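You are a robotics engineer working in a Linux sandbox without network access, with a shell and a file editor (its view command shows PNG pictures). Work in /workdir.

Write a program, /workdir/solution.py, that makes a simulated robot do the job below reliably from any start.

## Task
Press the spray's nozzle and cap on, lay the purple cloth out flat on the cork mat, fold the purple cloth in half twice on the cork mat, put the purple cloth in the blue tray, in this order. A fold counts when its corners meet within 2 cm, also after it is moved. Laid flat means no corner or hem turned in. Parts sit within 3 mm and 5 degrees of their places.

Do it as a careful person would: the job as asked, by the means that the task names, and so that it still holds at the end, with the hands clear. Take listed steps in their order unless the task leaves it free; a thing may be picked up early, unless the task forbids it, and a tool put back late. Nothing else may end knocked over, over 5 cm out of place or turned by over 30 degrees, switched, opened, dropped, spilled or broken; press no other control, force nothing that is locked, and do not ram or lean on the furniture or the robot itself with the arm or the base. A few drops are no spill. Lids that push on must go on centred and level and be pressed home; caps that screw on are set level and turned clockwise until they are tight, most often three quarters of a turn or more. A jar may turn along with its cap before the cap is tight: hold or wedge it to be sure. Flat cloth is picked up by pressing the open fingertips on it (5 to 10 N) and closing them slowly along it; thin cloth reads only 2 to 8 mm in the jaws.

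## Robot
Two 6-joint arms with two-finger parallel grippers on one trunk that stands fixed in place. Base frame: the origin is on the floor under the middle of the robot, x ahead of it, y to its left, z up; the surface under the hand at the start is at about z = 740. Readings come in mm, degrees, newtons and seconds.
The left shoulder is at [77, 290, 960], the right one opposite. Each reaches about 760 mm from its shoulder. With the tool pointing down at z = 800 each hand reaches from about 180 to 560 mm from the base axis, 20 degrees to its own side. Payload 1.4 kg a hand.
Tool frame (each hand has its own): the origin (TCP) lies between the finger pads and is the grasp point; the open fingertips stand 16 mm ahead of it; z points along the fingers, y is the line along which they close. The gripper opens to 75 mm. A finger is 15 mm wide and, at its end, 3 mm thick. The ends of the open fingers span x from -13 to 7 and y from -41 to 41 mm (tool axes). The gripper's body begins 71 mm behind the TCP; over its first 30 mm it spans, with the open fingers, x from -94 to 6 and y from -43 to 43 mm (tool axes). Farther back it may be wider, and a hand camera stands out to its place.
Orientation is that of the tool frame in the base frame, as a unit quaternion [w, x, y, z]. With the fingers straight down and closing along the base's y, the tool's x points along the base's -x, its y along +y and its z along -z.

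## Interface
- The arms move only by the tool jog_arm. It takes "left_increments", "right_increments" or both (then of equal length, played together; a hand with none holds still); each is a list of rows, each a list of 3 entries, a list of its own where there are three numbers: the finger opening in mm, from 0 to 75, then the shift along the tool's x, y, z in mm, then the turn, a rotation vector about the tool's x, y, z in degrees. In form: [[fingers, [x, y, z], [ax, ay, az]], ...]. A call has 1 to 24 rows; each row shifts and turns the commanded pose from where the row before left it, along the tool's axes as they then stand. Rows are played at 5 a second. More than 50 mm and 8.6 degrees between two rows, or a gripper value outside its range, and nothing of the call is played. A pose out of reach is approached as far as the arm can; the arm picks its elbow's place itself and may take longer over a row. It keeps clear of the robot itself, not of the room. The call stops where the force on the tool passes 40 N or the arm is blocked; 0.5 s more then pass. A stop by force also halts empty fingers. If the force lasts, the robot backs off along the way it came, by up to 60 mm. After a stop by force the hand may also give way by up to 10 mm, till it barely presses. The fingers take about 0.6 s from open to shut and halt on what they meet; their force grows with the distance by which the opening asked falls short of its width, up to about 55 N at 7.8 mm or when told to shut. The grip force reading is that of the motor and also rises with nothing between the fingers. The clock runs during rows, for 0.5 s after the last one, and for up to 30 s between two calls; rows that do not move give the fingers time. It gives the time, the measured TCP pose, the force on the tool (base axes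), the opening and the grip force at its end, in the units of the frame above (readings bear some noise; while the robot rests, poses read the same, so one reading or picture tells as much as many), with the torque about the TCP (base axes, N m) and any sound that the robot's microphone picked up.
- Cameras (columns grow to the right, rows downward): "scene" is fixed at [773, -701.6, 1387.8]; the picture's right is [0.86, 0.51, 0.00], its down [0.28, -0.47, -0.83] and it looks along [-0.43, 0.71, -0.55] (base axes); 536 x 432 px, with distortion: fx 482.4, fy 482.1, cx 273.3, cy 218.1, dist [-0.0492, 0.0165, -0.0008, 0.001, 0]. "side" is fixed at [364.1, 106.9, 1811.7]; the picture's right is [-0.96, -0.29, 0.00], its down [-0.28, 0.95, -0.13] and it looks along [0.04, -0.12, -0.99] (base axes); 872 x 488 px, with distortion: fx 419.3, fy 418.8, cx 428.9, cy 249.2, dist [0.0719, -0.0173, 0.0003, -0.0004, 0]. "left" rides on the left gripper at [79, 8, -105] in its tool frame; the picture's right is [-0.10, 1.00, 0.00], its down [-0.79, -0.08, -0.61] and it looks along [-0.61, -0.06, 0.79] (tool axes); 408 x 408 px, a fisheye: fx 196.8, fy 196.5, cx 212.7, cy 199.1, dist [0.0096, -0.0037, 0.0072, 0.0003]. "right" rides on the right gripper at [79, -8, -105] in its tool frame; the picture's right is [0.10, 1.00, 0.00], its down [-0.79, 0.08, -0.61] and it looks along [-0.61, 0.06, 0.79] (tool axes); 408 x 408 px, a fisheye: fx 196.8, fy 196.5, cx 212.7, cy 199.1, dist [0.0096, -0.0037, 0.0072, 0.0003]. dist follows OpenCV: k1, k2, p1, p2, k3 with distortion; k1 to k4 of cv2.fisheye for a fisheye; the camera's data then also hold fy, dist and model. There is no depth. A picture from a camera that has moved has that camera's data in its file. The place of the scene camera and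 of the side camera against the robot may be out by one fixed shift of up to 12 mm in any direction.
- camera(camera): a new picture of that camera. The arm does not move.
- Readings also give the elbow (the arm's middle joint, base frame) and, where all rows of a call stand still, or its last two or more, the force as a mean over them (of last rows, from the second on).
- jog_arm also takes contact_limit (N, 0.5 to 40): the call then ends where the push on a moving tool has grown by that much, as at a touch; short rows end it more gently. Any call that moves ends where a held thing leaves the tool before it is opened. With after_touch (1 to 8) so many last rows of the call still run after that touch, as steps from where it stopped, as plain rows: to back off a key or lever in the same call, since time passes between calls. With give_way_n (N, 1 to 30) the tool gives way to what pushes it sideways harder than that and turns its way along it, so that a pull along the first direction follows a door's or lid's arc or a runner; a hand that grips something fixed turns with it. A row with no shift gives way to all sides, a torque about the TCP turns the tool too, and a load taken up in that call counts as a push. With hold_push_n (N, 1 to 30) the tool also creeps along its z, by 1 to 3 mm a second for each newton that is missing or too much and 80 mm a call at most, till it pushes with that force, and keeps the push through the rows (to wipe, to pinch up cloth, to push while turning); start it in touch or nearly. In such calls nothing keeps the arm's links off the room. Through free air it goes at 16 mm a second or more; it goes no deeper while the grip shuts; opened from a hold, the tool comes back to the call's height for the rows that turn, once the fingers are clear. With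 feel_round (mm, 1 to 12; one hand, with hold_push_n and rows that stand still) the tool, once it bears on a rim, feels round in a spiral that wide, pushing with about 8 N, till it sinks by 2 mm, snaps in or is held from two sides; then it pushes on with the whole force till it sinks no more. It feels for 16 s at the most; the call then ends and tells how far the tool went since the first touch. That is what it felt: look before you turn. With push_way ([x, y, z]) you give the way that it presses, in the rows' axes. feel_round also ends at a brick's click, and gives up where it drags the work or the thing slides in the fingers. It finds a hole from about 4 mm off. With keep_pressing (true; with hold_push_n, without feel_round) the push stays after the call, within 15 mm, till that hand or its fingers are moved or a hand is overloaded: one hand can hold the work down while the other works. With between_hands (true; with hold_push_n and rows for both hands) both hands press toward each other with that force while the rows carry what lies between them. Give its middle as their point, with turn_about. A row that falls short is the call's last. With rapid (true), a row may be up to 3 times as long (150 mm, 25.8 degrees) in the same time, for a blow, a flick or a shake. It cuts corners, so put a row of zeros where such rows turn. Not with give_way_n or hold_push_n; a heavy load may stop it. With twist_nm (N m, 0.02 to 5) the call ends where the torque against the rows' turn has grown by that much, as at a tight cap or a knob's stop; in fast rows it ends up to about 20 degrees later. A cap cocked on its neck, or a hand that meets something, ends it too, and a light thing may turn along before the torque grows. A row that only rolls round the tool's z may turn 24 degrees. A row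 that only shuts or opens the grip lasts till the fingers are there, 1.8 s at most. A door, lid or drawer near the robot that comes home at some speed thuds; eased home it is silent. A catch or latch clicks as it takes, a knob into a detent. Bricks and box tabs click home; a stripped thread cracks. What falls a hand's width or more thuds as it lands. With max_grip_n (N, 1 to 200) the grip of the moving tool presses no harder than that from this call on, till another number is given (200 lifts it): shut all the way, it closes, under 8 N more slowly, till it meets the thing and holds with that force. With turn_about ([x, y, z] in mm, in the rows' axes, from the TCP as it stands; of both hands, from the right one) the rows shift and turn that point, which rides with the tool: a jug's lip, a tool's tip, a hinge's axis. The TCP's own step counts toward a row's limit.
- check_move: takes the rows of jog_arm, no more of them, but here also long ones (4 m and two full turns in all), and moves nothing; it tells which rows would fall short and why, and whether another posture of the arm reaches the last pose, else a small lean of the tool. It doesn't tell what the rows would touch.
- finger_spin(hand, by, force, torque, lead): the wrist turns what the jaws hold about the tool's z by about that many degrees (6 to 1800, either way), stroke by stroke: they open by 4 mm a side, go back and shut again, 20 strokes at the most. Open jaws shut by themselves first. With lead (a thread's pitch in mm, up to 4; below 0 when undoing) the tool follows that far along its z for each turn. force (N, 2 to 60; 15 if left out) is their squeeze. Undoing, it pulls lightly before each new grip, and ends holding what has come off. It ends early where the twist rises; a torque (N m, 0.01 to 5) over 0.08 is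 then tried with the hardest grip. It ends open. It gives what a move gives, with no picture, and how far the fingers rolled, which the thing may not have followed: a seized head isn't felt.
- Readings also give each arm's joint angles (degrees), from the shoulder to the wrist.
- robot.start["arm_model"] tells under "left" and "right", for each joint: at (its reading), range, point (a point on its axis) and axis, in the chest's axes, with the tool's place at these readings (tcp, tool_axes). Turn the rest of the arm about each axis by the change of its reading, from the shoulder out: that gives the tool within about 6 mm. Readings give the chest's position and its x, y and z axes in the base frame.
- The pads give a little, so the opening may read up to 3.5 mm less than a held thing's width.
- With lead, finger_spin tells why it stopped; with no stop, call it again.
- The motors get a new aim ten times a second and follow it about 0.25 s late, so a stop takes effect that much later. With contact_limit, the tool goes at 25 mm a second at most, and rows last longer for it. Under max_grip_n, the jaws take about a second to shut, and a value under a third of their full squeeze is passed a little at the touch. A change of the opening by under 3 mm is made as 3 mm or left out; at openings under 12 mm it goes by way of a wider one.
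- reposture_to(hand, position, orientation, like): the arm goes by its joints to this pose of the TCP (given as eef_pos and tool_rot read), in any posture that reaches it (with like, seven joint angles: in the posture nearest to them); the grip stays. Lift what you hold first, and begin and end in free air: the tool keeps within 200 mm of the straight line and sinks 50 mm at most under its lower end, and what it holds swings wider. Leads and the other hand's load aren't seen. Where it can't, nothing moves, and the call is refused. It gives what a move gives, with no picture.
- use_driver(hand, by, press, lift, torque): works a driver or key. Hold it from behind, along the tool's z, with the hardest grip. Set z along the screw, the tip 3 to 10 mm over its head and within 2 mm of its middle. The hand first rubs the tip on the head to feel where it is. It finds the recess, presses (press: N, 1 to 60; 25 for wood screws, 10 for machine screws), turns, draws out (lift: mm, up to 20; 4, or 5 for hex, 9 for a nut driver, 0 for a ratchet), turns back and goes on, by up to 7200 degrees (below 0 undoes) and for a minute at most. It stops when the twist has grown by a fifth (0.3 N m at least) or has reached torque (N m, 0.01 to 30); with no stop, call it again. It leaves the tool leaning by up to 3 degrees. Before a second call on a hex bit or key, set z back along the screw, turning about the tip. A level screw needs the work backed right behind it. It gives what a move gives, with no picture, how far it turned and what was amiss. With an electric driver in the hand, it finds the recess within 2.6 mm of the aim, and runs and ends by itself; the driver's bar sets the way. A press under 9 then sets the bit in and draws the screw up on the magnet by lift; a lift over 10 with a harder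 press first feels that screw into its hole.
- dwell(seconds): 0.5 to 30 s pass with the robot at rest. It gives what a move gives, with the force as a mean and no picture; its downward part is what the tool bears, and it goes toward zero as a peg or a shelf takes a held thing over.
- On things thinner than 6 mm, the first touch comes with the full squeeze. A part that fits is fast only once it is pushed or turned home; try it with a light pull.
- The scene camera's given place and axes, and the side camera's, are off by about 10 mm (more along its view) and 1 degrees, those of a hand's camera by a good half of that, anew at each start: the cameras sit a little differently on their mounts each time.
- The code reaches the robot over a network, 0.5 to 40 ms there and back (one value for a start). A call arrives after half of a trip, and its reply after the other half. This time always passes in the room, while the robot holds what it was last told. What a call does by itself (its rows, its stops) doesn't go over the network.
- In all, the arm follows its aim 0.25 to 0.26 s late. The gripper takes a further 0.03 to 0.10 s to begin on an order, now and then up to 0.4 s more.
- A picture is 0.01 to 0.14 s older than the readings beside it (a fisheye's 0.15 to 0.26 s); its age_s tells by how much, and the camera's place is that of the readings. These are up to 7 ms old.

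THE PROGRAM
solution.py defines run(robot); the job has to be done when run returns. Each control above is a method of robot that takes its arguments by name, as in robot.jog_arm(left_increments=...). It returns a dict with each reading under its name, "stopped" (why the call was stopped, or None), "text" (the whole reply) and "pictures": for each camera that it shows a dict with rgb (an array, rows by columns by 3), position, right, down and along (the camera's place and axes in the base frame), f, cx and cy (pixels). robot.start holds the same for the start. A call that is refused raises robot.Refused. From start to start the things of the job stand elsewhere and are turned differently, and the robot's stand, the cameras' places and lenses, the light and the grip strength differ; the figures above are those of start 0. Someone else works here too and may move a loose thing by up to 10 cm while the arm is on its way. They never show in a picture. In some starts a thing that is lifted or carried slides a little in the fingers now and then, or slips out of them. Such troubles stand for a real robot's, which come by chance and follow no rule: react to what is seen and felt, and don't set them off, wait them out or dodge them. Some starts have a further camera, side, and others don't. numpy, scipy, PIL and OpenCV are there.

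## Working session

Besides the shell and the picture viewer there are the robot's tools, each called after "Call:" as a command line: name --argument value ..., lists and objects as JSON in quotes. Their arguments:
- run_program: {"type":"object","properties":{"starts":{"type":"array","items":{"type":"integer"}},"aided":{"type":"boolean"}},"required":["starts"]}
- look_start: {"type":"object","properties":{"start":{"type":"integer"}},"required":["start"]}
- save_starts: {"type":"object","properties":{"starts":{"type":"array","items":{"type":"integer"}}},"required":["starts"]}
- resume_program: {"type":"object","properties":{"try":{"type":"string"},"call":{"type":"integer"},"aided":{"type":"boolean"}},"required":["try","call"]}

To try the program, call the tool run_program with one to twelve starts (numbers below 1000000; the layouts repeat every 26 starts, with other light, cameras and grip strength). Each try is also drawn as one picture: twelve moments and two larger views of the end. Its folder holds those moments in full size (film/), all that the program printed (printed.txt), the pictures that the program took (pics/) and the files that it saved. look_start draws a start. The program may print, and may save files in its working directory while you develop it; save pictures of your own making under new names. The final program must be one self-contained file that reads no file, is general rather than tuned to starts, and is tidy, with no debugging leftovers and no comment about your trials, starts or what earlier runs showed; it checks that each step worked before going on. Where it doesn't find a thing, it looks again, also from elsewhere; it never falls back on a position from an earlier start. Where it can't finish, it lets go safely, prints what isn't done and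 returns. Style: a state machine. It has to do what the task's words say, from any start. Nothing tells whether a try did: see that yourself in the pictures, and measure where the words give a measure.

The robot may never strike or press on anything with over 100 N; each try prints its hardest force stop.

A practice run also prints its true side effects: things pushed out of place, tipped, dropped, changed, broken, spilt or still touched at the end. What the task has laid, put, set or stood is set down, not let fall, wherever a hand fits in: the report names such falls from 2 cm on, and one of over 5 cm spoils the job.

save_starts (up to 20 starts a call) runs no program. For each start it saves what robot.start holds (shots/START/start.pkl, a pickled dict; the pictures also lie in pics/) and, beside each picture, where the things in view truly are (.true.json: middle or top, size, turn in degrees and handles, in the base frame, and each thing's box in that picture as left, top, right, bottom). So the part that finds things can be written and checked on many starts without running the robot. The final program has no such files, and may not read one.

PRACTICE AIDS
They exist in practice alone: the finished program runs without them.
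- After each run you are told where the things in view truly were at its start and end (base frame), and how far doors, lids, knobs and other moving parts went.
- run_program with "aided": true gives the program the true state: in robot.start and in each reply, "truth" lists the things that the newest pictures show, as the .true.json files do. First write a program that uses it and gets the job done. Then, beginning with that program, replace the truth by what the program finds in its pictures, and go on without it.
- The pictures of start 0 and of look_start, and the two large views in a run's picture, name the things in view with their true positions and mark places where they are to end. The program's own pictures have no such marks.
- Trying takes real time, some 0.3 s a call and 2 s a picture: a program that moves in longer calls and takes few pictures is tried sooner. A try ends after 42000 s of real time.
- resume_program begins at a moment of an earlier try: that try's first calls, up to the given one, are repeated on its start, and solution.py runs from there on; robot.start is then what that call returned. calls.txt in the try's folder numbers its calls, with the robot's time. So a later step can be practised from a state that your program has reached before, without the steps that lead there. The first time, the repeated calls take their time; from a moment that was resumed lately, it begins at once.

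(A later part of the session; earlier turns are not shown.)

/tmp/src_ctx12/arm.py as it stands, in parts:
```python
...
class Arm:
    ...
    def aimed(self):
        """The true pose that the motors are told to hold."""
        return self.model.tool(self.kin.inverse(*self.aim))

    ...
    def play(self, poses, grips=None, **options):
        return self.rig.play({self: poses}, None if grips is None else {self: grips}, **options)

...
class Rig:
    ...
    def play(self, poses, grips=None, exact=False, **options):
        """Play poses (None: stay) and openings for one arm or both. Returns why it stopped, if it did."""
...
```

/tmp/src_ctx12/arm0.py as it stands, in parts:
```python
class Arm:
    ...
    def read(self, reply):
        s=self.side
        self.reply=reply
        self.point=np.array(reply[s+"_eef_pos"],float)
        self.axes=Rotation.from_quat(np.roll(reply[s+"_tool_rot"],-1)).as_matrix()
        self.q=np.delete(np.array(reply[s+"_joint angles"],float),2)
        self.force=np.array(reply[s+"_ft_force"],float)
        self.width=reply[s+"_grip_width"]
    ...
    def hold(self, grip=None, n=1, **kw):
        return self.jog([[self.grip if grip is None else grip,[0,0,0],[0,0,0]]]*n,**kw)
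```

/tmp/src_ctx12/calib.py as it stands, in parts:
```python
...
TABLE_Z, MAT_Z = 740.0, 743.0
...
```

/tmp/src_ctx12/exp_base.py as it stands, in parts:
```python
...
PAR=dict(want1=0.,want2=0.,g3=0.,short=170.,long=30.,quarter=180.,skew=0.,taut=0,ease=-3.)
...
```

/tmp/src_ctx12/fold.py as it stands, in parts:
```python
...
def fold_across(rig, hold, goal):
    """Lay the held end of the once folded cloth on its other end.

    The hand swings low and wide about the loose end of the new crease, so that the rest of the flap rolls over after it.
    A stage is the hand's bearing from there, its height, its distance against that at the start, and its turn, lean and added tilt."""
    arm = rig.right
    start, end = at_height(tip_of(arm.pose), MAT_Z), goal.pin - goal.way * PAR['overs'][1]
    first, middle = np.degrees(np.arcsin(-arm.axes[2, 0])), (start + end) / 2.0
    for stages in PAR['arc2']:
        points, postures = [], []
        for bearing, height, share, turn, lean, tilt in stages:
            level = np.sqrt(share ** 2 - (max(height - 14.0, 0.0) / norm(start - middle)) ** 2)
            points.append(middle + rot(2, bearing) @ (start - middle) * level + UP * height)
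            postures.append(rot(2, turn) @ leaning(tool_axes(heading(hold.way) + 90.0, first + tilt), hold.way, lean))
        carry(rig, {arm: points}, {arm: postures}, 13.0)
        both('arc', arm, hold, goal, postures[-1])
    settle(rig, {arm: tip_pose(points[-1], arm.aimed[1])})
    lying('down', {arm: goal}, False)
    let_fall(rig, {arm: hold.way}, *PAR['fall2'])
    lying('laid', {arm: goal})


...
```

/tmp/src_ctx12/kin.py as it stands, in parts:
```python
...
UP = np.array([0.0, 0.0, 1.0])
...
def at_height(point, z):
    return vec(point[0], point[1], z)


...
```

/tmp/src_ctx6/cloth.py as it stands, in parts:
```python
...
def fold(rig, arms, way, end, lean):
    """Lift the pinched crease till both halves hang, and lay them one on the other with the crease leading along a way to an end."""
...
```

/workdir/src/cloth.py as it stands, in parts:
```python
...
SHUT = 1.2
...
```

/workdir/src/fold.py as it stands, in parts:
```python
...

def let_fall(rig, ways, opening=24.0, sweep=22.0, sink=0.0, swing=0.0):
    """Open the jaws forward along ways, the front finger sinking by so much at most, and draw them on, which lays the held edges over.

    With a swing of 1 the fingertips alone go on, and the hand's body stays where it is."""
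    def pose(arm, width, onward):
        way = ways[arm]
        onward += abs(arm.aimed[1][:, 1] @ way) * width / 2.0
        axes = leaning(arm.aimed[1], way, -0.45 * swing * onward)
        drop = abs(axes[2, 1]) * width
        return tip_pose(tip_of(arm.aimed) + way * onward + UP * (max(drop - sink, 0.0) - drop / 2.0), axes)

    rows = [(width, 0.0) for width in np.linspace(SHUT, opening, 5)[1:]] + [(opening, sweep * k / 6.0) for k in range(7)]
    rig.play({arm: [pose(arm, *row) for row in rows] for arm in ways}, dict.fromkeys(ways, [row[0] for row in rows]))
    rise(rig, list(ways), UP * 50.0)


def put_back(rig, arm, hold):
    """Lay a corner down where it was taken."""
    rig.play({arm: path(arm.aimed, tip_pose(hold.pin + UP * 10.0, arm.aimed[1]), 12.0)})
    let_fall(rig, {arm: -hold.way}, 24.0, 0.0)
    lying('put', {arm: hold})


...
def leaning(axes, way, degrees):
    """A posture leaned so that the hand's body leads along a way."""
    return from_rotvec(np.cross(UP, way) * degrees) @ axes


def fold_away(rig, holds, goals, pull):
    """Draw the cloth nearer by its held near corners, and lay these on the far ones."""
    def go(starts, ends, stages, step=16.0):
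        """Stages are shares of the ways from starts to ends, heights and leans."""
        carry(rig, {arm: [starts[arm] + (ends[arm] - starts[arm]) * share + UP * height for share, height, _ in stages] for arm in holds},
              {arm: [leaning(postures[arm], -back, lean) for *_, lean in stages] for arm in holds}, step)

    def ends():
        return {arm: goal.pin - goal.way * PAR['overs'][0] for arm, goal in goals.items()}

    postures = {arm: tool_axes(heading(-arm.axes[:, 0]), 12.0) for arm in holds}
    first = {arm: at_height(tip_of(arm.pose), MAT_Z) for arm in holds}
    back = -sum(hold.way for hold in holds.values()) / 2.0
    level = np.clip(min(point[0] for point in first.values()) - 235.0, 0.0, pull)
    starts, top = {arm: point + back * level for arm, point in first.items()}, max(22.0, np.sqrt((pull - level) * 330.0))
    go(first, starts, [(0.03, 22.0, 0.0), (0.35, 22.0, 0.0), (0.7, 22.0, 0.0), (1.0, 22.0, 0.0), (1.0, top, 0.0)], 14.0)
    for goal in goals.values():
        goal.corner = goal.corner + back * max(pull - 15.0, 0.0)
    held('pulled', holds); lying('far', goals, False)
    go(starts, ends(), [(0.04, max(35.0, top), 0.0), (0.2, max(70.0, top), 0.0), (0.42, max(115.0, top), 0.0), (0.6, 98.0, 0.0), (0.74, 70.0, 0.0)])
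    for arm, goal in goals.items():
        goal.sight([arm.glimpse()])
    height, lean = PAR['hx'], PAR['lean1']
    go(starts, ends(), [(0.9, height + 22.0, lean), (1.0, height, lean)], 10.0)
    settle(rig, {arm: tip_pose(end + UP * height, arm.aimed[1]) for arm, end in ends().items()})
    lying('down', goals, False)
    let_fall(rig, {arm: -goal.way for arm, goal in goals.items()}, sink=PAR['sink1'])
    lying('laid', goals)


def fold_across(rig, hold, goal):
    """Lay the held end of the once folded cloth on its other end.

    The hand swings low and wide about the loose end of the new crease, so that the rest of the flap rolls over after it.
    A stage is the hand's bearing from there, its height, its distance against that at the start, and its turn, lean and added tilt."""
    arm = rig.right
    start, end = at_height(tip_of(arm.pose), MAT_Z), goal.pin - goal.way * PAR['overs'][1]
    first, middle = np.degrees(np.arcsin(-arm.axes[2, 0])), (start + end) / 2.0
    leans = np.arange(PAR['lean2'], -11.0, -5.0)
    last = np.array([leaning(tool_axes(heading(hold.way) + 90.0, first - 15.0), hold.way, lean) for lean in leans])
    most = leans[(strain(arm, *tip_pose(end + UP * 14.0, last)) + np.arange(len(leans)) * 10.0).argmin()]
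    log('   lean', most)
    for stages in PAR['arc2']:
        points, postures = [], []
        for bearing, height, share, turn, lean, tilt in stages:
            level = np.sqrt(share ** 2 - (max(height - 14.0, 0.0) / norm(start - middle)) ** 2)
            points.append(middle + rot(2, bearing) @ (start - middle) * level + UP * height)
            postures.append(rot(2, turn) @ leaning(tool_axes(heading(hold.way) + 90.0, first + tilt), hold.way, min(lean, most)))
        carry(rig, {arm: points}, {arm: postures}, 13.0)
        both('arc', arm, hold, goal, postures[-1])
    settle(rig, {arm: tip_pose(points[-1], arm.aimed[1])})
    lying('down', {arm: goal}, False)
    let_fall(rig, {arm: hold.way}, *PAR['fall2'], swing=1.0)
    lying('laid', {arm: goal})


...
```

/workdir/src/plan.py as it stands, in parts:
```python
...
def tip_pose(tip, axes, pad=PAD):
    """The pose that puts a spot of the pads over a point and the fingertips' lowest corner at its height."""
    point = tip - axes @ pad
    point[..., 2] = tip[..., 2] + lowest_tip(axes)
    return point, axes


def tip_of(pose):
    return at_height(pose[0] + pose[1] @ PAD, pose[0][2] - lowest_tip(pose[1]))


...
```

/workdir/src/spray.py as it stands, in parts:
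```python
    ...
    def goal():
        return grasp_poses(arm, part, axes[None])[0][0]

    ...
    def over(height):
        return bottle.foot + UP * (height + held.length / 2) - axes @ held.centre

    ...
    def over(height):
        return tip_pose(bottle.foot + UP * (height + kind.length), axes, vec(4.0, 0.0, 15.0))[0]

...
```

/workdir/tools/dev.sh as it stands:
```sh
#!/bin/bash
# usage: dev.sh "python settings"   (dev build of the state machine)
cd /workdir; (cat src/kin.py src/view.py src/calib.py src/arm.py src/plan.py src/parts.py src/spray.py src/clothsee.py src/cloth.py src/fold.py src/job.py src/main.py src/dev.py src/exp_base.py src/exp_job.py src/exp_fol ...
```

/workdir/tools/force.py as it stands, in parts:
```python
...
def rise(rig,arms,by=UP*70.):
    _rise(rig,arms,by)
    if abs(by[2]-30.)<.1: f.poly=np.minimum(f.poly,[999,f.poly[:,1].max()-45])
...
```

View /workdir/view/a.png

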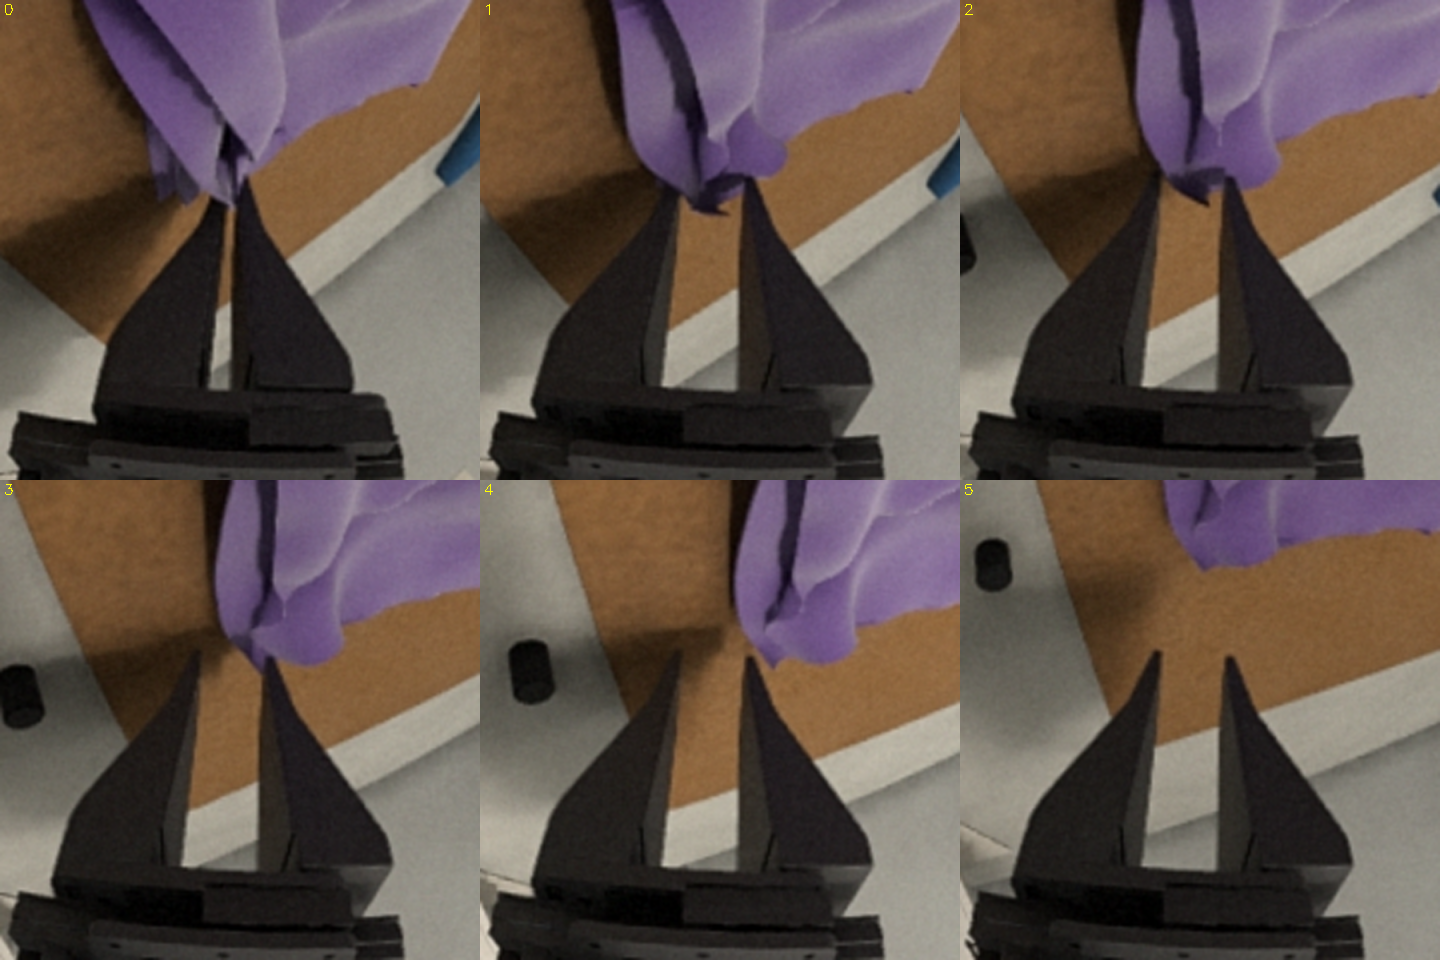

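```bash
cd /workdir && python3 - <<'E'
s=open('src/fold.py').read()
a=s.index("def let_fall("); b=s.index("def put_back(")
s=s[:a]+'''def let_fall(rig, ways, opening, heights=(0.0, 0.0), sweep=0.0):
    """Open the jaws forward along ways, level them, and sweep on, so that the rear finger lays the held edges over.

    The heights, over the mat, are that of the sweep and the least for the front finger."""
    plans = {}
    for arm, way in ways.items():
        start, first = tip_of(arm.aimed), arm.aimed[1]
        front = first[:, 1] * np.sign(first[:, 1] @ way)
        lean = -np.degrees(np.arcsin(front[2]))
        rows = [(width, 0.0, 0.0) for width in np.linspace(SHUT, opening, 5)[1:]] + [(opening, share, 0.0) for share in (0.25, 0.5, 0.75, 1.0)]
        rows += [(opening, 1.0, onward) for onward in np.linspace(0.0, sweep, 7)[1:]] * (sweep > 0.0)
        plans[arm] = []
        for width, share, onward in rows:
            turn = leaning(np.eye(3), way, -share * np.clip(lean, 0.0, 33.0))
            reach = turn @ front * width
            rear = max(start[2] + share * (MAT_Z + heights[0] - start[2]) * (sweep > 0.0), MAT_Z + heights[1] - reach[2])
            plans[arm].append(tip_pose(at_height(start, rear) + way * onward + reach / 2.0, turn @ first))
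    rig.play(plans, dict.fromkeys(ways, [row[0] for row in rows]))
    rise(rig, list(ways), UP * 50.0)


'''+s[b:]
s=s.replace("let_fall(rig, {arm: -hold.way}, 24.0, 0.0)","let_fall(rig, {arm: -hold.way}, 24.0)")
s=s.replace("let_fall(rig, {arm: -goal.way for arm, goal in goals.items()}, sink=PAR['sink1'])","let_fall(rig, {arm: -goal.way for arm, goal in goals.items()}, *PAR['fall1'])")
s=s.replace("let_fall(rig, {arm: hold.way}, *PAR['fall2'], swing=1.0)","let_fall(rig, {arm: hold.way}, *PAR['fall2'])")
open('src/fold.py','w').write(s)
E
cat >> src/exp_fold3.py <<'E'
PAR.update(fall1=(22.,(9.,5.),24.),fall2=(18.,(11.,8.),28.),fall3=(20.,(0.,5.)))
E
tools/dev.sh "FORCE='fold_second';STOP=('stow_cloth','open_square');TMAX=600;NOREC=1;PAR.update(lean2=40.)" && tools/py tools/force.py 3 take_end,fold_second stripy 2>&1 | tail -3
```

```text
    down (-4, 7, 40)
    laid (0, 9, 7)
>> fold_second -> check_second cpu 0.2
```

Call:
resume_program --try "097_start3" --call 287 --aided true

```text
start 3: the program ran to its end; ended at 434 s after 22 calls; force stops 0; side effects: none; picture: runs/098_start3/film.png
truly, at the start (base frame, mm): screen spray bottle middle [352.0, -407.0, 797.0], turned -98.0 degrees; black spray nozzle middle [435.0, -234.0, 748.0], turned -66.0 degrees; teal spray cap middle [425.0, -281.0, 753.0], turned -25.0 degrees; purple cloth middle [435.0, 336.0, 760.0], its own corners [[512.0, 374.0, 743.0], [502.0, 288.0, 742.0], [373.0, 289.0, 741.0], [401.0, 379.0, 793.0]], 24% lying open; cork mat top [488.0, -20.0, 743.0], turned -90.0 degrees; blue tray top [683.0, 310.0, 744.0], turned -90.0 degrees; new display middle [441.0, -406.0, 755.0], turned -90.0 degrees; cracked display middle [508.0, -557.0, 775.0], turned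 -90.0 degrees; blue keypad cover middle [508.0, -583.0, 777.0], turned -90.0 degrees; small parts board middle [513.0, -406.0, 746.0], turned -90.0 degrees
truly, at the end (base frame, mm): screen spray bottle middle [352.0, -407.0, 797.0], turned -98.0 degrees; black spray nozzle middle [435.0, -234.0, 748.0], turned -66.0 degrees; teal spray cap middle [425.0, -281.0, 753.0], turned -25.0 degrees; purple cloth middle [397.0, -90.0, 750.0], its own corners [[460.0, -148.0, 752.0], [457.0, -160.0, 756.0], [468.0, -149.0, 747.0], [461.0, -156.0, 744.0]], 25% lying open; cork mat top [488.0, -20.0, 743.0], turned -90.0 degrees; blue tray top [683.0, 310.0, 744.0], turned -90.0 degrees; new display middle [441.0, -406.0, 755.0], turned -90.0 degrees; small parts board middle [513.0, -406.0, 746.0], turned -90.0 degrees; blue tray middle [683.0, 310.0, 755.0], turned -90.0 degrees
```

```bash
cd /workdir; grep -vE "hover|STATE|END|QUAD|TRUE|arc" runs/098_start3/dev.txt | cut -c7-150 | head -40;  tools/dev.sh "FORCE='fold_second';STOP=('stow_cloth','open_square');TMAX=600;NOREC=1;PAR.update(lean2=5.)"
```

```text
   lean 40.0
    down r w2.8 (-19, 18, 41) 0:[24,17,15] 1:[27,11,14] 2:[9,-4,6] 3:[1,2,1]
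    laid r w18.2 (-6, 24, 8) 0:[8,4,9] 1:[-4,6,13] 2:[8,-4,4] 3:[1,2,1]
   MISS2 fold2 max 17 first ['[3,12,-4]', '[-7,-7,-3]'] second ['[1,-8,-8]', '[11,11,-9]']
```

Call:
resume_program --try "097_start3" --call 287 --aided true

```text
start 3: the program ran to its end; ended at 433 s after 22 calls; force stops 0; side effects: none; picture: runs/099_start3/film.png
truly, at the start (base frame, mm): screen spray bottle middle [352.0, -407.0, 797.0], turned -98.0 degrees; black spray nozzle middle [435.0, -234.0, 748.0], turned -66.0 degrees; teal spray cap middle [425.0, -281.0, 753.0], turned -25.0 degrees; purple cloth middle [435.0, 336.0, 760.0], its own corners [[512.0, 374.0, 743.0], [502.0, 288.0, 742.0], [373.0, 289.0, 741.0], [401.0, 379.0, 793.0]], 24% lying open; cork mat top [488.0, -20.0, 743.0], turned -90.0 degrees; blue tray top [683.0, 310.0, 744.0], turned -90.0 degrees; new display middle [441.0, -406.0, 755.0], turned -90.0 degrees; cracked display middle [508.0, -557.0, 775.0], turned -90.0 degrees; blue keypad cover middle [508.0, -583.0, 777.0], turned -90.0 degrees; small parts board middle [513.0, -406.0, 746.0], turned -90.0 degrees
truly, at the end (base frame, mm): screen spray bottle middle [352.0, -407.0, 797.0], turned -98.0 degrees; black spray nozzle middle [435.0, -234.0, 748.0], turned -66.0 degrees; teal spray cap middle [425.0, -281.0, 753.0], turned -25.0 degrees; purple cloth middle [395.0, -88.0, 749.0], its own corners [[458.0, -149.0, 753.0], [451.0, -164.0, 757.0], [468.0, -148.0, 748.0], [461.0, -156.0, 744.0]], 26% lying open; cork mat top [488.0, -20.0, 743.0], turned -90.0 degrees; blue tray top [683.0, 310.0, 744.0], turned -90.0 degrees; new display middle [441.0, -406.0, 755.0], turned -90.0 degrees; small parts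 board middle [513.0, -406.0, 746.0], turned -90.0 degrees; blue tray middle [683.0, 310.0, 755.0], turned -90.0 degrees
```

```bash
cd /workdir; grep -vE "hover|STATE|END|QUAD|TRUE|arc" runs/099_start3/dev.txt | cut -c7-150 | head -40
```

```text
   lean 5.0
    down r w2.8 (-5, 24, 5) 0:[22,16,14] 1:[23,10,12] 2:[10,-5,5] 3:[1,2,1]
    laid r w18.2 (-2, 24, 1) 0:[7,6,10] 1:[-8,12,14] 2:[9,-4,5] 3:[1,2,1]
   MISS2 fold2 max 25 first ['[7,15,-4]', '[-7,-8,-4]'] second ['[3,-7,-9]', '[17,16,-9]']
```

```bash
cd /workdir; wc -l src/*.py; cat tools/dev.sh; cat /tmp/fl
```

```text
   188 src/arm.py
    42 src/arm0.py
   223 src/calib.py
   289 src/cloth.py
   136 src/clothsee.py
    97 src/dev.py
    14 src/dev0.py
    87 src/exp_base.py
   136 src/exp_classic.py
    27 src/exp_damage.py
    43 src/exp_diag.py
    11 src/exp_edge.py
    42 src/exp_fold.py
   104 src/exp_fold2.py
    53 src/exp_fold3.py
    42 src/exp_job.py
    57 src/exp_lift2.py
    25 src/exp_mirror.py
    47 src/exp_mount.py
   124 src/exp_old2.py
    27 src/exp_prim.py
    43 src/exp_rake.py
    26 src/exp_rel.py
    38 src/exp_scoop.py
     7 src/exp_spray.py
    16 src/exp_two.py
    21 src/exp_watch.py
   305 src/fold.py
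   176 src/fold_crease.py
   228 src/fold_ctx10.py
   176 src/fold_old.py
   208 src/fold_slay.py
   242 src/fold_twohand.py
   320 src/job.py
   301 src/job_crease.py
   302 src/job_ctx10.py
   302 src/job_old.py
   302 src/job_slay.py
   138 src/kin.py
    26 src/main.py
   182 src/parts.py
   163 src/plan.py
   142 src/slay.py
   247 src/spray.py
    70 src/view.py
  5795 total
#!/bin/bash
# usage: dev.sh "python settings"   (dev build of the state machine)
cd /workdir; (cat src/kin.py src/view.py src/calib.py src/arm.py src/plan.py src/parts.py src/spray.py src/clothsee.py src/cloth.py src/fold.py src/job.py src/main.py src/dev.py src/exp_base.py src/exp_job.py src/exp_fold3.py $EXTRA; echo "STOP=();CHECK=()"; echo "$1") > solution.py; python3 -m py_compile solution.py
NOSPRAY=1;LOOP=1;CLOSE=1;TMAX=1000;CHECK=('fold_first','take_end','stow_cloth');PAR.update(short=190,quarter=220);DRAW=dict(spread=dict(fine=[(20.,36.),(16.,30.),(20.,44.)]),fold1=dict(pre=[0.,20.],depth1=[19.,21.],sink1=[2.,6.]),fold2=dict(depth2=[20.,23.],lean2=[40.,20.]),stow=dict(in3=[26.,40.,40.],how3=['rake','stroke']))
```

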